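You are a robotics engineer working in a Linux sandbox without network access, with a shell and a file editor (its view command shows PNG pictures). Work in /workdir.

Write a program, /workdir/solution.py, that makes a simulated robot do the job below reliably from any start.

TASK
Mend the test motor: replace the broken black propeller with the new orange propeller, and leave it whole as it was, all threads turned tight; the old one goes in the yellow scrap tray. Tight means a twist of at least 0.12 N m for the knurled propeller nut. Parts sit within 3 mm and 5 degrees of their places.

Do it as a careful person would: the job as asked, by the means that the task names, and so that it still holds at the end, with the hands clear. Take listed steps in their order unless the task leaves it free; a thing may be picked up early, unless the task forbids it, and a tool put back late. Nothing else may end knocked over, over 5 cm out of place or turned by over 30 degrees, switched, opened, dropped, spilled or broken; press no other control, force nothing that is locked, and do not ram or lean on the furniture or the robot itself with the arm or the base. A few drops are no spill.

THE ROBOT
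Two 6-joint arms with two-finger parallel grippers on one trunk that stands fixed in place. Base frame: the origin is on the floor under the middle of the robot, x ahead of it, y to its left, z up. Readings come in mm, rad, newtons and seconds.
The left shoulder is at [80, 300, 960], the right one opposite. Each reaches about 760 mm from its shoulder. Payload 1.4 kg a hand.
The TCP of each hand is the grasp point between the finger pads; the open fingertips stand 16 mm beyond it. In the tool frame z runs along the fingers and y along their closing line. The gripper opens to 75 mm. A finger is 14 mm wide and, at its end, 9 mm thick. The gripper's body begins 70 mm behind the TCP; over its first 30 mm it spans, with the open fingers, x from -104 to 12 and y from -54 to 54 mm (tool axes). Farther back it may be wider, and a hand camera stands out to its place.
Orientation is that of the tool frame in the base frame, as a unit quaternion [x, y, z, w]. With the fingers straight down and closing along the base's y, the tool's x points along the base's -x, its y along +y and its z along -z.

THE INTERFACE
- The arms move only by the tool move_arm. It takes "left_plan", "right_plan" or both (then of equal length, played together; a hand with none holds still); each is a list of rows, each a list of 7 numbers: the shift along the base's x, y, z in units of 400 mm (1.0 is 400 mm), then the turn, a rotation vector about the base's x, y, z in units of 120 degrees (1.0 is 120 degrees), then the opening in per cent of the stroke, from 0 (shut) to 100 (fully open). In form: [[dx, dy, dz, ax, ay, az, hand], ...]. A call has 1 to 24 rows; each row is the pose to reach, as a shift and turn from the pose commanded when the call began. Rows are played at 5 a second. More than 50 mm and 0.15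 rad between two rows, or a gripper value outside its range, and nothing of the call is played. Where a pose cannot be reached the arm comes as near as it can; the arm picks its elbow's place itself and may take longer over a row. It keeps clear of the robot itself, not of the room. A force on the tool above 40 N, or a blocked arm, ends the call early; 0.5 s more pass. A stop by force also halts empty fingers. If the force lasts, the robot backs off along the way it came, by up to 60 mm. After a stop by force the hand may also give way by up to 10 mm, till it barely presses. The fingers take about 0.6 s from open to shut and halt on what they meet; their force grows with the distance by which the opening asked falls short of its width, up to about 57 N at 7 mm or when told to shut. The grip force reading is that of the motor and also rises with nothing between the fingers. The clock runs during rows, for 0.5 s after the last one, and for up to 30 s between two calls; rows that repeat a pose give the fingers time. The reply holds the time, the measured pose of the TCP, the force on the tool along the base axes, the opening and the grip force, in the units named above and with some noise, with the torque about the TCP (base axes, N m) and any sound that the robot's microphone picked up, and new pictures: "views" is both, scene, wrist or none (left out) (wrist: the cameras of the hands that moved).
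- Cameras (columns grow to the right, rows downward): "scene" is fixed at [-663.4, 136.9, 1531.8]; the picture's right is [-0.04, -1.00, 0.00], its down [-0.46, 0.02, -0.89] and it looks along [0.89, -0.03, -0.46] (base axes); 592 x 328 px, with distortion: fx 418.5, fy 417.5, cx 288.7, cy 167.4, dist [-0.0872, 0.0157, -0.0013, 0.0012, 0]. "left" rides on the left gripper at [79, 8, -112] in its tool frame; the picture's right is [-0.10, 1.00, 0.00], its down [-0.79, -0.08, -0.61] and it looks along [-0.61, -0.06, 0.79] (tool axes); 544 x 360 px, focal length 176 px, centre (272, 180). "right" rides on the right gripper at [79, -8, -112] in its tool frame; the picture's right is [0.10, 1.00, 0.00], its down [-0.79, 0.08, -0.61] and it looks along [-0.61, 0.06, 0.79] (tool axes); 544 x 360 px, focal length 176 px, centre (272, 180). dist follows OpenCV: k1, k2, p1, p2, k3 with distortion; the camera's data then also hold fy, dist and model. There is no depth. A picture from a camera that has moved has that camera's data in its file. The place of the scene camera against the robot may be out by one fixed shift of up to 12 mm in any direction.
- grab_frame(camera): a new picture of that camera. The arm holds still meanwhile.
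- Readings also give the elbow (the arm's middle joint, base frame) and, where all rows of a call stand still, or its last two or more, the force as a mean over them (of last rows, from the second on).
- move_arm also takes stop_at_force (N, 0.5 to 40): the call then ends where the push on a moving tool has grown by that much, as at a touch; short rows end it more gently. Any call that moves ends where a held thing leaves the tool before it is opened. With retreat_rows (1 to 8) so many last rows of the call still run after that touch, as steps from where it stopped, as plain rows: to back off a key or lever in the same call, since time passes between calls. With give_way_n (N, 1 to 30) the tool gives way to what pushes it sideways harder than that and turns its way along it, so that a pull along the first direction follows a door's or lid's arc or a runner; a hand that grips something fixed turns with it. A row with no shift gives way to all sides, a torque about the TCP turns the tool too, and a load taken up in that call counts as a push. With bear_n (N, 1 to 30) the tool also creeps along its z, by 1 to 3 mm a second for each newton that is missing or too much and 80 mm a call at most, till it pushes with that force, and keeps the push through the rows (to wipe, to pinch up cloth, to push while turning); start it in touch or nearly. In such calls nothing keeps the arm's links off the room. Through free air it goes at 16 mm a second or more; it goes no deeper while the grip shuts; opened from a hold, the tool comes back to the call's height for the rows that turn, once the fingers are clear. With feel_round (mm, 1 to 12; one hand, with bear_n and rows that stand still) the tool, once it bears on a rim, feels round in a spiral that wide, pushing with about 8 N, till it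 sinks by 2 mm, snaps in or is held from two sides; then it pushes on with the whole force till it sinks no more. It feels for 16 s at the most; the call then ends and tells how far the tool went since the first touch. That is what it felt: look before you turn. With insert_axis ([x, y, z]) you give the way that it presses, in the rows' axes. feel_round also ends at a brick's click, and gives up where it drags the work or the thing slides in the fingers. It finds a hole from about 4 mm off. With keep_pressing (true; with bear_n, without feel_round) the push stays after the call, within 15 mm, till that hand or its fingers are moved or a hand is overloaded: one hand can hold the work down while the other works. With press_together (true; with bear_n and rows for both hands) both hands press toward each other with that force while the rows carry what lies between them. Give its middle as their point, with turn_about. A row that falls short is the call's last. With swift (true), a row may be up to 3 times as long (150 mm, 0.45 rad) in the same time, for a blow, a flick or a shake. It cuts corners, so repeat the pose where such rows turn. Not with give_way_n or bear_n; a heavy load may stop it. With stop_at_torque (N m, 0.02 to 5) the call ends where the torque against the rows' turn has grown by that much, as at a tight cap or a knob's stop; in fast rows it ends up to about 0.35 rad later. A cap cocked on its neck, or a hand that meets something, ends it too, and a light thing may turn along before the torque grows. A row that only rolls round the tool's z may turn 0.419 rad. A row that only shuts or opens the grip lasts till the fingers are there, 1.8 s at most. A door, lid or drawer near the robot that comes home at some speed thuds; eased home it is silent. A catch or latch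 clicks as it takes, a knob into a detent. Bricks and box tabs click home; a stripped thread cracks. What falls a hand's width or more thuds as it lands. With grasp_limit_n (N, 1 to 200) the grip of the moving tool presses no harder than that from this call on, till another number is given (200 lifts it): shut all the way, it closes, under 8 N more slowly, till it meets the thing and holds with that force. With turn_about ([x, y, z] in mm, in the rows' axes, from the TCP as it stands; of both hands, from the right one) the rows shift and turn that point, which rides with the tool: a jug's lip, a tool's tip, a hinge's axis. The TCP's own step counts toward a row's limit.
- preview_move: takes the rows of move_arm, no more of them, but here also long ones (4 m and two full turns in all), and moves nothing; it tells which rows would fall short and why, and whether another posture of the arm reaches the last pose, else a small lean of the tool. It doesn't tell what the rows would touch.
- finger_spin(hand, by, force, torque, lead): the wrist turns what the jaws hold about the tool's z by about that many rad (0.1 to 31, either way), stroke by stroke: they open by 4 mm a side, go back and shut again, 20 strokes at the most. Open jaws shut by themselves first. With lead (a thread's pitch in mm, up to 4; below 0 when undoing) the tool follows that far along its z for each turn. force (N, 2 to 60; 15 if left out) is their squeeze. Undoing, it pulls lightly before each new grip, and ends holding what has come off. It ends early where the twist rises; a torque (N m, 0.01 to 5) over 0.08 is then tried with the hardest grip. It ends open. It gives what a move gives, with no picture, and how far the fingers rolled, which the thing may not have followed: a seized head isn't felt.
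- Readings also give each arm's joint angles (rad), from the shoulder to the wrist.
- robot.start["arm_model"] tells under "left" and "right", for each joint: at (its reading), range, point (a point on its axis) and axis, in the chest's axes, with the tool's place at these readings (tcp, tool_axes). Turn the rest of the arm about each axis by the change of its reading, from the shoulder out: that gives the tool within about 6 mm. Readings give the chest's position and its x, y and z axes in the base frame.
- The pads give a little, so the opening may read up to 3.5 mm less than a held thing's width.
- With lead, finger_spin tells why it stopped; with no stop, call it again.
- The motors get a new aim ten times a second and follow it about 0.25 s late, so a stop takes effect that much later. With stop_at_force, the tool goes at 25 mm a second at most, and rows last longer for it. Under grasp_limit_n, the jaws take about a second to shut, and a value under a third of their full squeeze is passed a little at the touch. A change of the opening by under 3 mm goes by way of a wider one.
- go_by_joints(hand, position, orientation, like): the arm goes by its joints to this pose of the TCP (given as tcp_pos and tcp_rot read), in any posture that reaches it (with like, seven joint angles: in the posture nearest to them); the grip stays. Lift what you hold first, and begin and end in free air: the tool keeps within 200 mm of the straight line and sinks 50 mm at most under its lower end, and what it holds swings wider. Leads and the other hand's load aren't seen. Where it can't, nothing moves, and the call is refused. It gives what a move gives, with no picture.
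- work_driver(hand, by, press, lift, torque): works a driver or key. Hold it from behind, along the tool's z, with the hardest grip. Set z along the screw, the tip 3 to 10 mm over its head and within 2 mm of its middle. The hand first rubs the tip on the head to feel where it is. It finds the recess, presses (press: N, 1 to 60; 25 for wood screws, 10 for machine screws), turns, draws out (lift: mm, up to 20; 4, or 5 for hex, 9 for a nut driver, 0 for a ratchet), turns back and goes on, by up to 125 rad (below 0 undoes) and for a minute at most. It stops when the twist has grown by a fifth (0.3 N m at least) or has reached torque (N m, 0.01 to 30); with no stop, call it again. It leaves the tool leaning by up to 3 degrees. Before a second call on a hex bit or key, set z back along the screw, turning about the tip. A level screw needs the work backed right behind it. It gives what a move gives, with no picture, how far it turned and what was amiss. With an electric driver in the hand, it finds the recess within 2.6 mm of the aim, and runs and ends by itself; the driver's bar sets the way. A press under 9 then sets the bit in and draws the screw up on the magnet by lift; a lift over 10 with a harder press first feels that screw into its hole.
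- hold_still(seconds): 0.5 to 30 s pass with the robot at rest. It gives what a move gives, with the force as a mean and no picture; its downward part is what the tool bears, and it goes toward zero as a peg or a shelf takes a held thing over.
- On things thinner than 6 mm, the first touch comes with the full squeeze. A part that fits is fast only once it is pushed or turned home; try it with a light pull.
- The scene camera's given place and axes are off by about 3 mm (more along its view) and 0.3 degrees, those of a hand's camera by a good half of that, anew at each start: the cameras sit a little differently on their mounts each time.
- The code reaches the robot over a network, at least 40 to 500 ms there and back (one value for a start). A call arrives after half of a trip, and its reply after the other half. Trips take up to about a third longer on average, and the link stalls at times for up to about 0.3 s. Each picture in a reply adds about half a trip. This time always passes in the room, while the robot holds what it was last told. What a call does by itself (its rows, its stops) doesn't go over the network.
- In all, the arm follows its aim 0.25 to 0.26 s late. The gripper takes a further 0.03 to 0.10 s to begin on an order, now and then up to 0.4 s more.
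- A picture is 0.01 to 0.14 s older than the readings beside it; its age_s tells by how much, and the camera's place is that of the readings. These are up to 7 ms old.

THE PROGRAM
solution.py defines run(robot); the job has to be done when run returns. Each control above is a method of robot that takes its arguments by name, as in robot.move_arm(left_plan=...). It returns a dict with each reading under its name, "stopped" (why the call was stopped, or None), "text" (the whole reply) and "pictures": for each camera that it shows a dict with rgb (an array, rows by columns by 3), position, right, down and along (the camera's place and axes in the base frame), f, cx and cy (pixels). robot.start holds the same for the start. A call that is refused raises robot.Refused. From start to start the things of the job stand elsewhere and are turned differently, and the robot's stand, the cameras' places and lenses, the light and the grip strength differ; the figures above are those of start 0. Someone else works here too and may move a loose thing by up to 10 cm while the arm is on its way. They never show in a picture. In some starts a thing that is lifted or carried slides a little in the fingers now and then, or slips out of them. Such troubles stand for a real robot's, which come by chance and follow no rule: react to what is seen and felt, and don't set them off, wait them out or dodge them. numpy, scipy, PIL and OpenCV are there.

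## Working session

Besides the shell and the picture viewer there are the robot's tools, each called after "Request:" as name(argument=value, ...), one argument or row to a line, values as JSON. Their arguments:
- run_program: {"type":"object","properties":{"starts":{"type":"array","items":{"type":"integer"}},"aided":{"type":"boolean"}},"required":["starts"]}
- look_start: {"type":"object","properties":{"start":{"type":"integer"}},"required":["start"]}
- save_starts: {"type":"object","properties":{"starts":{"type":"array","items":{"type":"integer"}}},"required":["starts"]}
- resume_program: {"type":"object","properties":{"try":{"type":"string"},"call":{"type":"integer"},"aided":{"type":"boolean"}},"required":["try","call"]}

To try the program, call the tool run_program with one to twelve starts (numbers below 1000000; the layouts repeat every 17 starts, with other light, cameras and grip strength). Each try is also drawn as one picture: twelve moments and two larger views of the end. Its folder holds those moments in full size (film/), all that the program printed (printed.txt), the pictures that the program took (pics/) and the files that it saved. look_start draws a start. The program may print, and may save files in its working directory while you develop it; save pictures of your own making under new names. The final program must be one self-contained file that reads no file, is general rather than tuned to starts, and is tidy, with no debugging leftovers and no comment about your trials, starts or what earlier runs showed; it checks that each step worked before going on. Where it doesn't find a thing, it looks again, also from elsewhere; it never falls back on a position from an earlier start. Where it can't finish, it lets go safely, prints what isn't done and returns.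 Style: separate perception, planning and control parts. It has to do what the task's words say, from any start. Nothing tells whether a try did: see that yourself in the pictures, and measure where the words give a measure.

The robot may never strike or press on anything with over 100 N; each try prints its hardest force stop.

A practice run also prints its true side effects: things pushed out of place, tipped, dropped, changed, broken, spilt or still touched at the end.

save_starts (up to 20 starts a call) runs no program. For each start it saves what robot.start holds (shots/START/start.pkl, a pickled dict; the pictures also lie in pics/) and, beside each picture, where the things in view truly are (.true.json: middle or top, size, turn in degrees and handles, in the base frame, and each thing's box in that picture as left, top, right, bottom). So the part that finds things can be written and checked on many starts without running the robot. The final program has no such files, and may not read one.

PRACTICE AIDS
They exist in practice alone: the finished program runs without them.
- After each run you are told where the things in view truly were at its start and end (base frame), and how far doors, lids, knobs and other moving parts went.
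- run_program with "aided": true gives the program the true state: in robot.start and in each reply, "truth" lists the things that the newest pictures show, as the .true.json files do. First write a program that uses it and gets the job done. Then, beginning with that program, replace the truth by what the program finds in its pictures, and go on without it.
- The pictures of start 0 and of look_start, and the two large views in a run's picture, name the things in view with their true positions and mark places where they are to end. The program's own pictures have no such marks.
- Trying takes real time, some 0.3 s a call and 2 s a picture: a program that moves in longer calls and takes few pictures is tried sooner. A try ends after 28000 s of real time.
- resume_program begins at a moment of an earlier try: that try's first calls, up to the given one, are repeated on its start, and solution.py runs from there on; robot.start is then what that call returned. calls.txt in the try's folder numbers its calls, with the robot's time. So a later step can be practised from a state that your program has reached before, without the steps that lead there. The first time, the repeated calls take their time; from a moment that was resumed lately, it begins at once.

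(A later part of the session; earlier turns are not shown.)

View /workdir/dev/m.png

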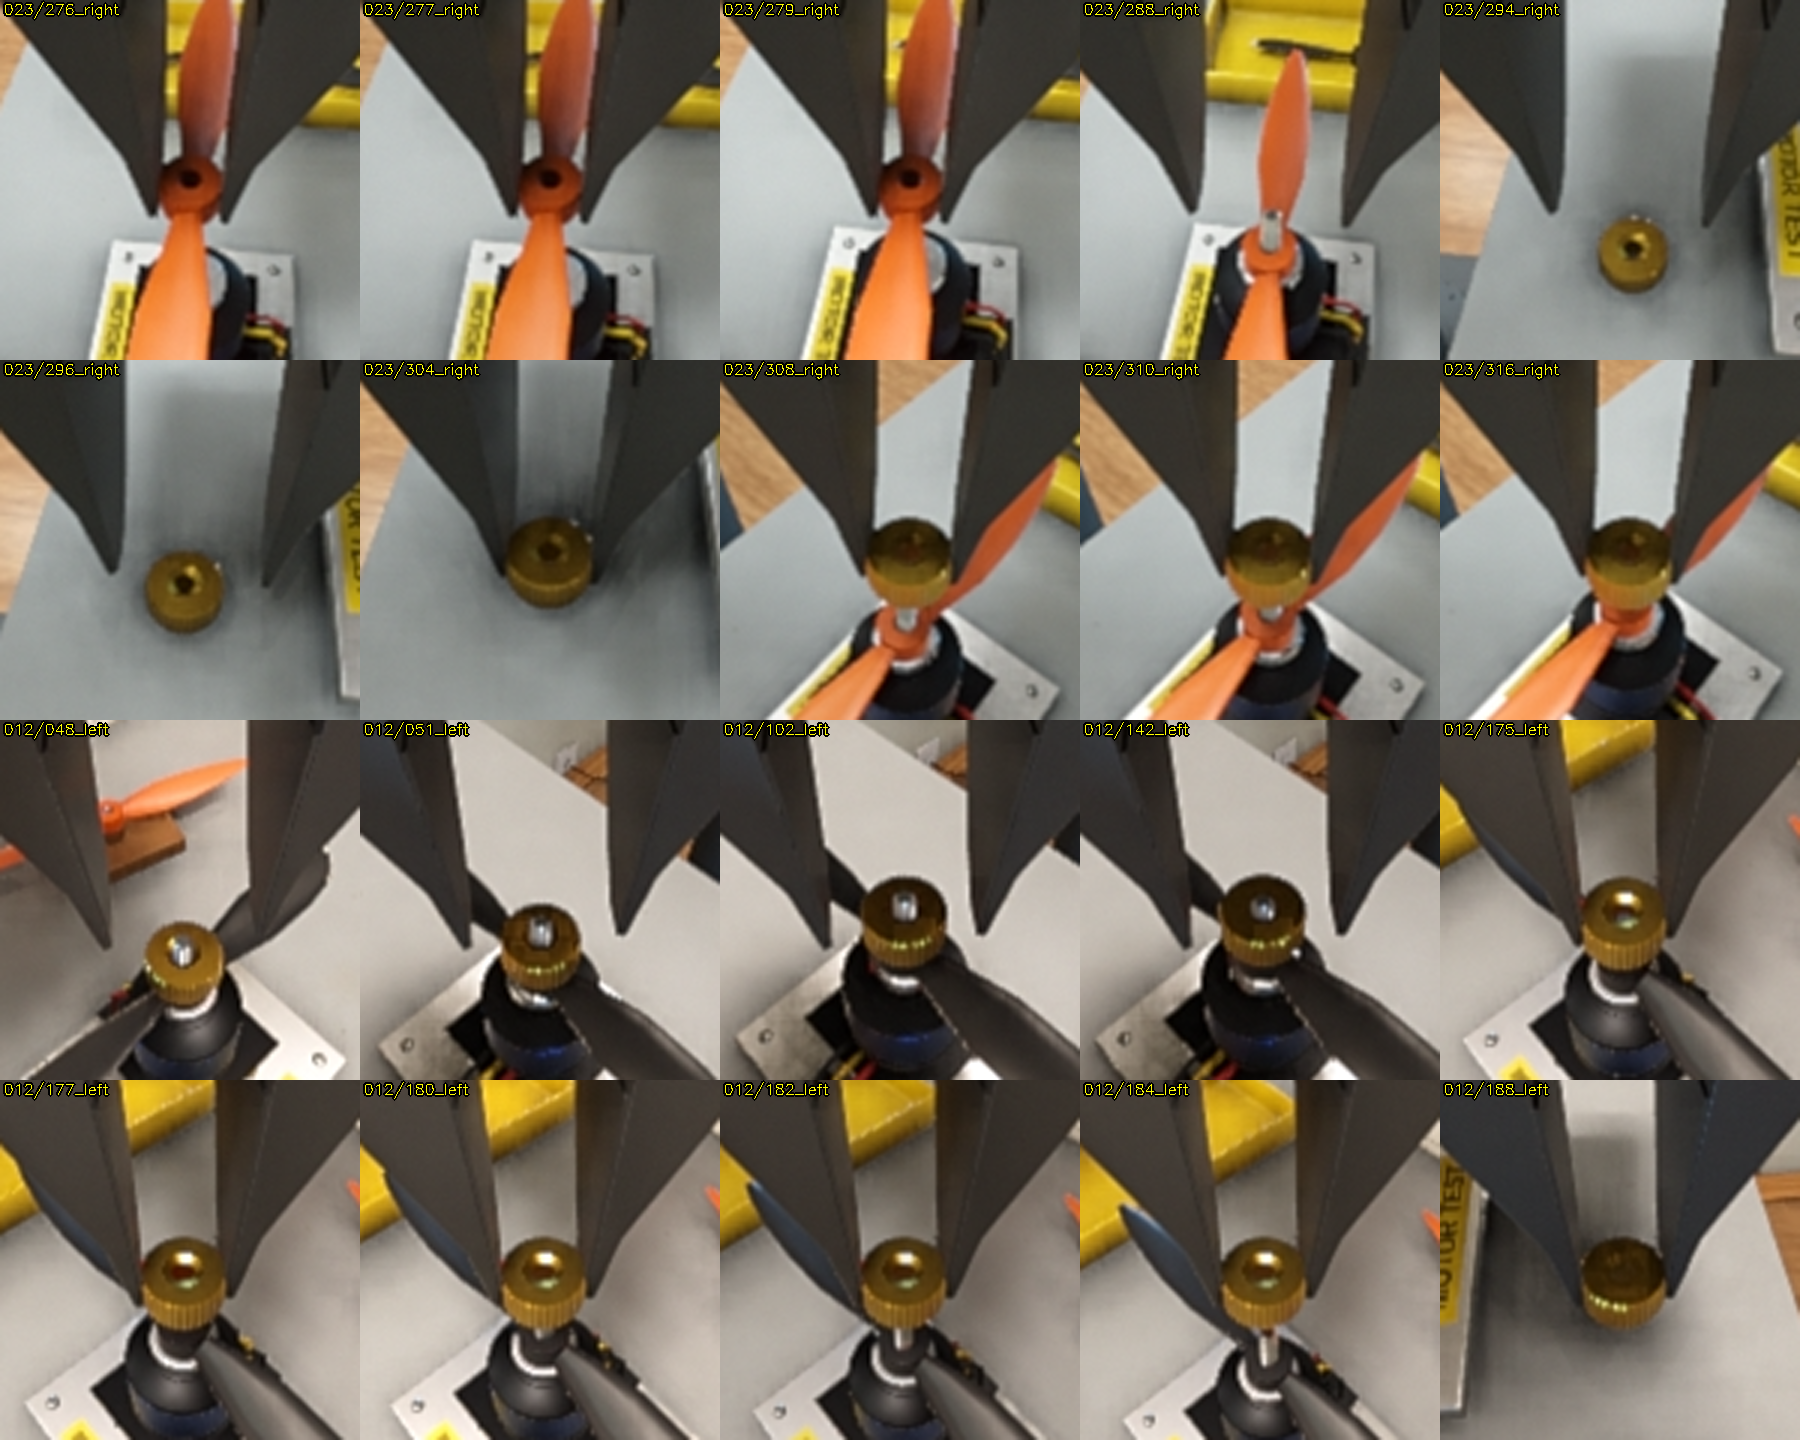

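```bash
cd /workdir; wc -l src/* dev/*.py; cat src/a_geometry.py src/b_shapes.py
```

```text
      0 src/__pycache__
    146 src/a_geometry.py
     83 src/b_shapes.py
    289 src/c_perception.py
    196 src/e_control.py
     71 dev/ba.py
     21 dev/core.py
     31 dev/fake.py
     32 dev/kin.py
     82 dev/lib.py
     18 dev/mont.py
     17 dev/sheet.py
     16 dev/t1.py
     60 dev/t10.py
     28 dev/t11.py
     32 dev/t2.py
     10 dev/t3.py
     16 dev/t4.py
     18 dev/t5.py
     21 dev/t6.py
     15 dev/t7.py
     17 dev/t8.py
     31 dev/t9.py
     11 dev/tr.py
     14 dev/u1.py
     52 dev/u2.py
     54 dev/u3.py
     21 dev/u4.py
      9 dev/v1.py
     41 dev/v2.py
    113 dev/vis.py
     47 dev/x1.py
     35 dev/x2.py
     17 dev/x3.py
     30 dev/x4.py
     17 dev/x5.py
     34 dev/x6.py
     41 dev/x7.py
     50 dev/x8.py
   1836 total
"""Mend the test motor: swap its broken black propeller for the orange one.

Lengths are in mm and angles in rad. Once the motor stand has been found, all
places are given in its frame: the origin lies on the table under the shaft,
x points away from the label and z up.
"""
from collections import namedtuple
from functools import cached_property

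import cv2
import numpy as np
from scipy.spatial.transform import Rotation

# =============================================================================
# Geometry
# =============================================================================

UP = np.array([0.0, 0.0, 1.0])
FINGERS_DOWN = np.diag([-1.0, 1.0, -1.0])


def norm(vectors):
    return np.linalg.norm(vectors, axis=-1)


def unit(vector):
    return np.asarray(vector, float) / max(norm(vector), 1e-9)


def turn(vector):
    """Rotation matrix of a rotation vector."""
    return cv2.Rodrigues(np.asarray(vector, float))[0]


def rotvec(matrix):
    return Rotation.from_matrix(matrix).as_rotvec()


def pose(place=(0, 0, 0), axes=np.eye(3)):
    frame = np.eye(4)
    frame[:3, :3], frame[:3, 3] = axes, place
    return frame


def level(place, yaw=0.0):
    """Pose of an upright thing."""
    return pose(place, turn(UP * yaw))


def inverse(frame):
    return pose(-frame[:3, :3].T @ frame[:3, 3], frame[:3, :3].T)


def carry(frame, points):
    return np.asarray(points, float) @ frame[:3, :3].T + frame[:3, 3]


def raised(frame, height):
    return pose(UP * height) @ frame


def nudge(step):
    """Pose of a six-vector: a shift and a rotation vector."""
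    return pose(step[:3], turn(step[3:]))


def twist(frame):
    return np.r_[frame[:3, 3], rotvec(frame[:3, :3])]


def between(start, end, share):
    swing = rotvec(end[:3, :3] @ start[:3, :3].T)
    return pose(start[:3, 3] + share * (end - start)[:3, 3], turn(share * swing) @ start[:3, :3])


def heading(vector):
    return np.arctan2(vector[1], vector[0])


def wrap(angle, period=2 * np.pi):
    return (angle + period / 2) % period - period / 2


def tilt(frame):
    """Angle between a frame's z and the vertical."""
    return np.arccos(np.clip(frame[2, 2], -1, 1))


def spread(*sigmas):
    return np.diag(np.square(sigmas, dtype=float))


def box(x0, x1, y0, y1, z0, z1):
    return np.array([(x, y, z) for x in (x0, x1) for y in (y0, y1) for z in (z0, z1)], float)


def lathe(*profile, count=40):
    """Points of a solid of revolution about z, from (radius, height) pairs."""
    angles = np.arange(count) * 2 * np.pi / count
    return np.concatenate([np.c_[r * np.cos(angles), r * np.sin(angles), np.full(count, z)]
                           for r, z in profile])


class Chain:
    """Kinematics of one arm, in the base frame."""

    JOINTS = [0, 1, 3, 4, 5, 6]
    WEIGHTS = np.array([1, 1, 1, 200, 200, 200.0])

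    def __init__(self, start, side):
        model, chest = start["arm_model"][side], np.array(start["chest position"])
        self.home = np.array(model["at"])[self.JOINTS]
        self.limits = np.array(model["range"])[self.JOINTS]
        self.points = np.array(model["point"])[self.JOINTS] + chest
        self.axes = np.array([unit(model["axis"][joint]) for joint in self.JOINTS])
        self.tool = pose(model["tcp"] + chest, turn(rotvec(np.transpose(model["tool_axes"]))))

    def motion(self, joints):
        """The tool's pose and its Jacobian."""
        rotation, shift, points, axes = np.eye(3), np.zeros(3), [], []
        for point, axis, angle in zip(self.points, self.axes, joints - self.home):
            points.append(rotation @ point + shift)
            axes.append(rotation @ axis)
            rotation = rotation @ turn(axis * angle)
            shift = points[-1] - rotation @ point
        tool = pose(shift, rotation) @ self.tool
        return tool, np.c_[np.cross(axes, tool[:3, 3] - points), axes].T

    def pose(self, joints):
        return self.motion(joints)[0]

    def solve(self, goal, joints):
        """The joint angles near `joints` that reach a pose, or None."""
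        for _ in range(30):
            tool, jacobian = self.motion(joints)
            miss = np.r_[(goal - tool)[:3, 3], rotvec(goal[:3, :3] @ tool[:3, :3].T)] * self.WEIGHTS
            if norm(miss) < 0.02:
                return joints
            jacobian = jacobian * self.WEIGHTS[:, None]
            step = np.linalg.solve(jacobian.T @ jacobian + 4 * np.eye(6), jacobian.T @ miss)
            joints = joints + step * min(1, 0.4 / np.abs(step).max())
        return None

    def margin(self, joints):
        """How far the joints are from their limits."""
        return min((joints - self.limits[:, 0]).min(), (self.limits[:, 1] - joints).min())


# =============================================================================
# What the things look like
# =============================================================================

# A shape is a list of convex pieces, the later ones in front. `cue` names the
# colour that fades at a piece's outline; a piece without one only hides others.
# A `line` is an open outline, given point by point.
Piece = namedtuple("Piece", "points cue line", defaults=(None, False))

TABLE_HEIGHT = 740.0
SEAT = 98.0
HUB_HEIGHT, HUB_RADIUS, BLADE_LENGTH = 11.0, 8.85, 102.3
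NUT_HEIGHT, NUT_RADIUS = 12.0, 11.5
CONE_HEIGHT, CONE_RADIUS = 42.0, 17.3
NUT_SEAT = SEAT + HUB_HEIGHT
CONE_SEAT = 110.0
SHAFT_TOP = 128.0
FINGERTIP = 17.0
FULL_OPENING = 75.0

LABEL = box(-46, -33.5, -34.9, 34.9, 7.3, 7.3)
STAND = [
    Piece(box(-50, 50, -60, 60, 7.3, 7.3), "bright"),
    Piece(LABEL, "yellow"),
    *[Piece(box(x - 3, x + 3, y - 3, y + 3, 6, 46)) for x in (-22, 22) for y in (-22, 22)],
    Piece(box(-27.3, 27.9, -27.6, 27.6, 44.4, 47.7), "dark"),
    Piece(box(22, 52, -17, 17, 20, 58)),
    Piece(lathe((21, 50), (21, 84), (8, 92))),
]
CONE = [Piece(lathe((CONE_RADIUS, 0.4), (17.2, 16), (15.3, 24), (12.9, 30), (9.8, 35),
                    (6.5, 39), (4.1, 41), (0.5, CONE_HEIGHT)), "red")]
NUT = [Piece(lathe((NUT_RADIUS - 0.8, 0), (NUT_RADIUS, 0.8), (NUT_RADIUS, NUT_HEIGHT - 0.8),
                   (NUT_RADIUS - 0.8, NUT_HEIGHT)), "yellow")]
FLANGE = [Piece(lathe((11.3, SEAT - 1), (11.3, SEAT)), "bright")]
SHAFT = [Piece(lathe((3.15, SEAT), (3.15, SHAFT_TOP)), "bright")]
TRAY = [Piece(np.concatenate([lathe((10, z), count=16) + [x * (length - 10), y * (width - 10), 0]
                              for length, width, z in ((125, 45.5, 0), (125.5, 49.6, 30))
                              for x in (-1, 1) for y in (-1, 1)]), "yellow")]


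def propeller(cue, short=BLADE_LENGTH):
    """A propeller with its blades along x; the one toward -x may be broken off `short`."""
    stations = np.array([9, 16, 28, 42, 58, 74, 88, 97, BLADE_LENGTH])
    chords = np.array([4.8, 6.3, 8.9, 10.15, 9.87, 8.2, 5.86, 3.77, 2.0])
    pitch = np.interp(stations, [9, 45, 101], [0.51, 0.32, 0.2])
    blade = np.concatenate([np.c_[stations, edge * chords * np.cos(pitch), 5.35 + edge * chords * np.sin(pitch)]
                            for edge in (-1, 1)])
    return [Piece(blade, cue), Piece(blade[blade[:, 0] <= short] * [-1, -1, 1], cue),
            Piece(lathe((HUB_RADIUS, 0), (HUB_RADIUS, HUB_HEIGHT)), cue),
            Piece(box(7, 11, -3, 3, 3, 8)), Piece(box(-11, -7, -3, 3, 3, 8))]


NEW_PROPELLER, OLD_PROPELLER = propeller("orange"), propeller("dark", short=80)

# The left hand's fingers as its camera sees them when fully open, in the tool frame.
FINGER_OUTLINES = (
    np.array([[6.0, -62.22, -54.78], [6.23, -58.19, -45.98], [6.29, -50.15, -27.28],
              [6.1, -43.95, -10.97], [6.16, -42.4, -0.91], [5.94, -40.88, 8.97],
              [5.2, -40.1, 15.17], [3.08, -39.01, 17.09], [-0.05, -38.53, 16.45],
              [-4.49, -37.6, 13.64], [-17.26, -37.86, 1.67], [-26.92, -37.86, -13.06],
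              [-35.49, -37.74, -26.09], [-44.86, -37.57, -41.12]]),
    np.array([[6.39, 60.37, -61.57], [6.22, 59.54, -49.4], [6.03, 51.41, -29.84],
              [6.06, 44.26, -12.79], [5.87, 42.4, -0.93], [5.58, 40.82, 8.84],
              [4.76, 40.45, 15.04], [3.47, 38.61, 17.56], [-0.08, 37.92, 16.66],
              [-4.01, 37.01, 12.17], [-15.57, 36.77, -2.18], [-21.94, 36.93, -11.89],
              [-27.51, 37.07, -20.5], [-34.87, 37.13, -32.92]]),
)


def finger_outlines(side, opening):
    mirror = [1, 1 if side == "left" else -1, 1]
    return [(points + [0, sign * (opening - FULL_OPENING) / 2, 0]) * mirror
            for points, sign in zip(FINGER_OUTLINES, (-1, 1))]


def placed(frame, shape):
    return [piece._replace(points=carry(frame, piece.points)) for piece in shape]


def plain(shape):
    return [piece._replace(cue=None) for piece in shape]wc: src/__pycache__: Is a directory
```

```bash
cd /workdir; cat src/c_perception.py
```

```text
# =============================================================================
# Perception
# =============================================================================

# A shape fitted to a picture: its pose, what the picture tells about that pose
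# (an information matrix), and the share of its outline that was found.
Match = namedtuple("Match", "pose information score", defaults=(np.zeros((6, 6)), 0.0))


def hull(pixels):
    return cv2.convexHull(pixels.astype(np.float32), returnPoints=False)[:, 0]


def camera_pose(picture):
    axes = np.c_[picture["right"], picture["down"], picture["along"]]
    return pose(picture["position"], turn(rotvec(axes)))


class View:
    """A picture of a hand camera, with the camera's pose and what the hand hides."""

    def __init__(self, picture, camera):
        self.rgb, self.camera = picture["rgb"], camera
        self.focal, self.centre = picture["f"], np.array([picture["cx"], picture["cy"]]) - 0.5
        self.size = np.array(self.rgb.shape[1::-1])
        self.hidden = np.zeros(self.rgb.shape[:2], bool)

    @cached_property
    def colours(self):
        """Red, green and blue, balanced on the grey parts of the picture."""
        image = self.rgb.astype(np.float32)
        value = image.mean(2)
        grey = (value > 90) & (image.max(2) < 245) & (np.ptp(image, axis=2) < 0.25 * value)
        if grey.sum() > 500:
            image /= np.median(image[grey] / value[grey][:, None], axis=0)
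        return image.transpose(2, 0, 1)

    @cached_property
    def cues(self):
        red, green, blue = self.colours
        value = (red + green + blue) / 3
        return {"bright": value, "dark": -value, "red": red - green, "orange": red - 0.7 * blue,
                "yellow": (red + green) / 2 - blue, "blue": blue - (red + green) / 2}

    def mask(self, colour):
        """The pixels of one colour."""
        red, green, blue = self.colours
        masks = {"red": (green < 0.5 * red) & (green - blue < 0.14 * red) & (red > 60),
                 "yellow": (blue < 0.7 * green) & (green > 0.62 * red) & (red > 50)}
        return masks[colour] & ~self.hidden

    def blobs(self, colour, least):
        """Middle and area of each patch of a colour, the largest first."""
        _, _, stats, middles = cv2.connectedComponentsWithStats(self.mask(colour).astype(np.uint8))
        found = [(middle, area) for middle, area in zip(middles[1:], stats[1:, 4]) if area >= least]
        return sorted(found, key=lambda blob: -blob[1])

    def covered(self, points, colour):
        """The share of a convex piece's picture that shows a colour."""
        area = np.zeros(self.hidden.shape, np.uint8)
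        self.paint(area, points)
        return np.sum(self.mask(colour)[area > 0]) / max(area.sum(), 1)

    def hide_hand(self, tool, side, opening):
        mask = np.zeros(self.hidden.shape, np.uint8)
        for finger in finger_outlines(side, opening):
            root = [[8, finger[-1, 1], -70], [8, finger[0, 1], -72], [-100, finger[-1, 1], -50]]
            self.paint(mask, carry(tool, np.r_[finger, root]))
        body = np.r_[box(12, 12, -64, 64, -88, -70), box(-104, -104, -64, 64, -88, -48)]
        self.paint(mask, carry(tool, body))
        self.hidden |= cv2.dilate(mask, np.ones((5, 5))) > 0

    def paint(self, mask, points, value=1, border=1):
        pixels = self.project(points)
        polygon = np.round(pixels[hull(pixels)] * 8).astype(np.int32)
        cv2.fillPoly(mask, [polygon], value, shift=3)
        cv2.polylines(mask, [polygon], True, value, border, shift=3)

    def local(self, points):
        return carry(inverse(self.camera), points)

    def project(self, points):
        seen = self.local(points)
        return seen[..., :2] / np.maximum(seen[..., 2:], 5) * self.focal + self.centre

    def ray(self, pixel):
        return self.camera[:3, :3] @ unit(np.r_[(pixel - self.centre) / self.focal, 1])

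    def on_plane(self, pixel, height):
        """Where a pixel's ray meets a level plane."""
        ray = self.ray(pixel)
        return self.camera[:3, 3] + ray * (height - self.camera[2, 3]) / min(ray[2], -0.05)

    def inside(self, pixels):
        return ((pixels >= 3) & (pixels < self.size - 4)).all(-1)

    def sample(self, image, pixels):
        pixels = pixels.astype(np.float32)
        return cv2.remap(image, pixels[..., 0], pixels[..., 1], cv2.INTER_LINEAR,
                         borderMode=cv2.BORDER_REPLICATE)

    def outline(self, frame, shape):
        """Points on a shape's visible outline, their outward normals in the picture and their cues."""
        layers = np.zeros(self.hidden.shape, np.uint8)
        found = [(np.zeros((0, 3)), np.zeros((0, 2)), np.zeros(0, int))]
        for layer, piece in enumerate(shape, 1):
            points = carry(frame, piece.points)
            depth, pixels = self.local(points)[:, 2], self.project(points)
            if depth.min() < 10:
                continue
            self.paint(layers, points, layer, border=3)
            if piece.cue is None:
                continue
            if piece.line:
                way = 1 if cv2.contourArea(pixels.astype(np.float32), True) > 0 else -1
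                order = np.arange(len(points))[::way]
            else:
                order = np.r_[hull(pixels), hull(pixels)[0]]
            sides = np.diff(pixels[order], axis=0)
            lengths = norm(sides)
            ends = np.r_[0, np.cumsum(lengths)]
            along = np.arange(1.0, ends[-1], 2.0)
            side = np.searchsorted(ends, along, "right") - 1
            share = (along - ends[side]) / lengths[side]
            off_corner = (lengths[side] < 8) | (np.minimum(share, 1 - share) * lengths[side] > 1.5)
            side, share = side[off_corner], share[off_corner]
            first, second = order[side], order[side + 1]
            share = share / (share + (1 - share) * depth[second] / depth[first])
            found.append((piece.points[first] + (piece.points[second] - piece.points[first]) * share[:, None],
                          sides[side, ::-1] * [1, -1] / lengths[side, None], np.full(len(side), layer)))
        points, normals, layer = map(np.concatenate, zip(*found))
        pixels = np.round(self.project(carry(frame, points))).astype(int)
        layers[self.hidden] = 255
        seen = self.inside(pixels)
        seen[seen] = layers[pixels[seen, 1], pixels[seen, 0]] <= layer[seen]
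        return points[seen], normals[seen], np.array([shape[k - 1].cue for k in layer[seen]])

    def edges(self, pixels, normals, cues, reach):
        """Distance along each normal to the nearest good edge, and that edge's strength."""
        steps = np.arange(-reach - 1, reach + 1.01, 0.25)
        lines = pixels[:, None] + steps[:, None] * normals[:, None]
        aside = 0.8 * normals[:, None, ::-1] * [1, -1]
        profile = np.zeros(lines.shape[:2])
        for cue in set(cues):
            own = cues == cue
            profile[own] = np.mean([self.sample(self.cues[cue], lines[own] + k * aside[own])
                                    for k in (-1, 0, 1)], axis=0)
        fall, steps = profile[:, :-6] - profile[:, 6:], steps[3:-3]
        peaks = np.zeros_like(fall)
        peaks[:, 1:-1] = fall[:, 1:-1] * ((fall[:, 1:-1] >= fall[:, :-2]) & (fall[:, 1:-1] > fall[:, 2:]))
        best = (peaks * np.exp(-0.5 * (steps / reach) ** 2)).argmax(1)[:, None]
        strength = np.take_along_axis(peaks, best, 1)
        near = np.clip(best + np.arange(-4, 5), 0, len(steps) - 1)
        weights = np.maximum(np.take_along_axis(fall, near, 1) - 0.7 * strength, 0) + 1e-6
        return (weights * steps[near]).sum(1) / weights.sum(1), strength[:, 0]

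    def slide(self, frame, shape, reach):
        """Shift a shape across the picture, by up to `reach` pixels, to where it fits best."""
        points, normals, cues = self.outline(frame, shape)
        if len(points) < 8:
            return frame
        pixels = self.project(carry(frame, points))
        steps = np.arange(-reach, reach + 0.1, 1.5)
        shifts = np.stack(np.meshgrid(steps, steps), -1).reshape(-1, 2)
        support = np.zeros(len(shifts))
        for cue in set(cues):
            moved, out = pixels[cues == cue, None] + shifts, 1.5 * normals[cues == cue, None]
            fall = self.sample(self.cues[cue], moved - out) - self.sample(self.cues[cue], moved + out)
            support += np.clip(fall - 6, 0, 30).sum(0)
        shift = shifts[(support * (1 - 0.1 * (norm(shifts) / reach) ** 2)).argmax()]
        depth = self.local(carry(frame, points))[:, 2].mean()
        return pose(self.camera[:3, :2] @ shift * depth / self.focal) @ frame

    def fit(self, guess, shape, doubt, start=None, reaches=(5, 3, 2, 2)):
        """Fit a shape's outline to the picture. `doubt` is the covariance of `guess`, in its own axes."""
        frame, prior = guess if start is None else start, np.linalg.inv(doubt)
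        for reach in reaches:
            points, normals, cues = self.outline(frame, shape)
            if len(points) < 8:
                return Match(frame)
            pixels = self.project(carry(frame, points))
            distance, strength = self.edges(pixels, normals, cues, reach)
            goals = pixels + distance[:, None] * normals
            for scale in (reach / 2, reach / 4, reach / 4):
                seen = self.local(carry(frame, points))
                miss = ((goals - self.project(carry(frame, points))) * normals).sum(1)
                pull = np.c_[normals, -(normals * seen[:, :2]).sum(1) / seen[:, 2]] * self.focal / seen[:, 2:]
                pull = pull @ self.camera[:3, :3].T @ frame[:3, :3]
                slopes = np.c_[pull, np.cross(points, pull)]
                weights = np.clip((strength - 5) / 15, 0, 1) / (1 + (miss / scale) ** 2)
                information = slopes.T @ (slopes * weights[:, None])
                push = slopes.T @ (weights * miss) - prior @ twist(inverse(guess) @ frame)
                frame = frame @ nudge(np.linalg.solve(information + prior, push))
        return Match(frame, information, np.mean((np.abs(miss) < 0.8) & (strength > 8)))


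def best(matches):
    return max(matches, key=lambda match: match.score, default=Match(None))


def measure_mount(picture, mount, side, opening):
    """The camera's true pose on the hand, from how it sees the fingers."""
    shape = [Piece(finger, "dark", True) for finger in finger_outlines(side, opening)]
    match = View(picture, mount).fit(np.eye(4), shape, spread(2, 2, 2, 0.002, 0.002, 0.002), reaches=(8, 5, 3, 2))
    return Match(inverse(match.pose) @ mount, score=match.score)


def find_stand(view):
    """The motor stand in the base frame, from a red patch that may be its nose cone."""
    shape = STAND + placed(level(UP * CONE_SEAT), CONE)
    middle, matches = CONE_SEAT + CONE_HEIGHT / 2, []
    for pixel, area in view.blobs("red", 40):
        cone = view.on_plane(pixel, TABLE_HEIGHT + middle)
        size = np.sqrt(area) * view.local(cone)[2] / view.focal
        if not (20 < size < 55 and norm(cone[:2]) < 800):
            continue
        for yaw in np.radians(np.arange(0, 360, 15)):
            guess = level(cone - UP * middle, yaw)
            match = view.fit(guess, shape, spread(20, 20, 20, 0.06, 0.06, 0.15),
                             view.slide(guess, STAND, 12), (8, 5, 3, 2))
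            if view.covered(carry(match.pose, LABEL), "yellow") > 0.3:
                matches.append(match)
    return best(matches)


class Calibration:
    """Where a hand truly is, in the frame of the stand.

    The offsets of the six joint readings, the stand's place and yaw and a shift of
    the hand on its wrist are estimated from sights of the stand, those from
    postures like the present one counting most.
    """

    DOUBT = np.array([0.02, 0.02, 0.02, 0.06, 0.06, 0.06, 40, 40, 10, 0.1, 1.5, 1.5, 2.5])

    def __init__(self, chain, mount, stand=np.eye(4)):
        self.chain, self.mount, self.sights = chain, mount, []
        self.prior = np.r_[np.zeros(6), stand[:3, 3], heading(stand[:, 0]), np.zeros(3)]
        self.values = self.prior.copy()
        self.covariance = spread(*self.DOUBT)

    @property
    def base(self):
        return inverse(level(self.values[6:9], self.values[9]))

    @property
    def offsets(self):
        return self.values[:6]

    def tool(self, joints):
        return self.base @ self.chain.pose(joints + self.offsets) @ pose(self.values[10:])

    def joints(self, tool, near):
        """The readings at which the tool has a pose, or None."""
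        joints = self.chain.solve(inverse(self.base) @ tool @ pose(-self.values[10:]), near + self.offsets)
        return None if joints is None else joints - self.offsets

    def slopes(self, joints):
        """How the camera moves about the stand's origin as each estimated value grows."""
        tool, jacobian = self.chain.motion(joints + self.offsets)
        axes = self.base[:3, :3]
        spins = axes @ jacobian[3:]
        shifts = axes @ jacobian[:3] + np.cross(carry(self.base, tool[:3, 3]), spins.T).T
        return np.block([[shifts, -axes, np.zeros((3, 1)), axes @ tool[:3, :3]],
                         [spins, np.zeros((3, 3)), -UP[:, None], np.zeros((3, 3))]])

    def doubt(self, joints):
        """Covariance of the stand's apparent pose in a new picture."""
        slopes = self.slopes(joints)
        return (slopes @ self.covariance @ slopes.T + slopes[:, :6] @ slopes[:, :6].T * 0.006 ** 2
                + spread(0.5, 0.5, 0.5, 0.002, 0.002, 0.002))

    def add(self, joints, camera, match):
        """Take in where the stand was seen by a camera that was thought to be at `camera`."""
        self.sights.append((joints, inverse(camera) @ match.pose, match.information))
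        for _ in range(3):
            information = np.diag(self.DOUBT ** -2.0)
            push = information @ (self.prior - self.values)
            for age, (posture, stand, told) in enumerate(reversed(self.sights)):
                slopes = self.slopes(posture)
                play = 0.0003 + 0.0025 * np.sqrt(age) + 0.004 * min(norm(posture - joints), 1)
                noise = slopes[:, :6] @ slopes[:, :6].T * play ** 2 + spread(0.1, 0.1, 0.1, 1e-3, 1e-3, 1e-3)
                weight = told @ np.linalg.inv(np.eye(6) + noise @ told)
                information += slopes.T @ weight @ slopes
                push -= slopes.T @ weight @ twist(self.tool(posture) @ self.mount @ stand)
            self.covariance = np.linalg.inv(information)
            self.values = self.values + self.covariance @ push
```

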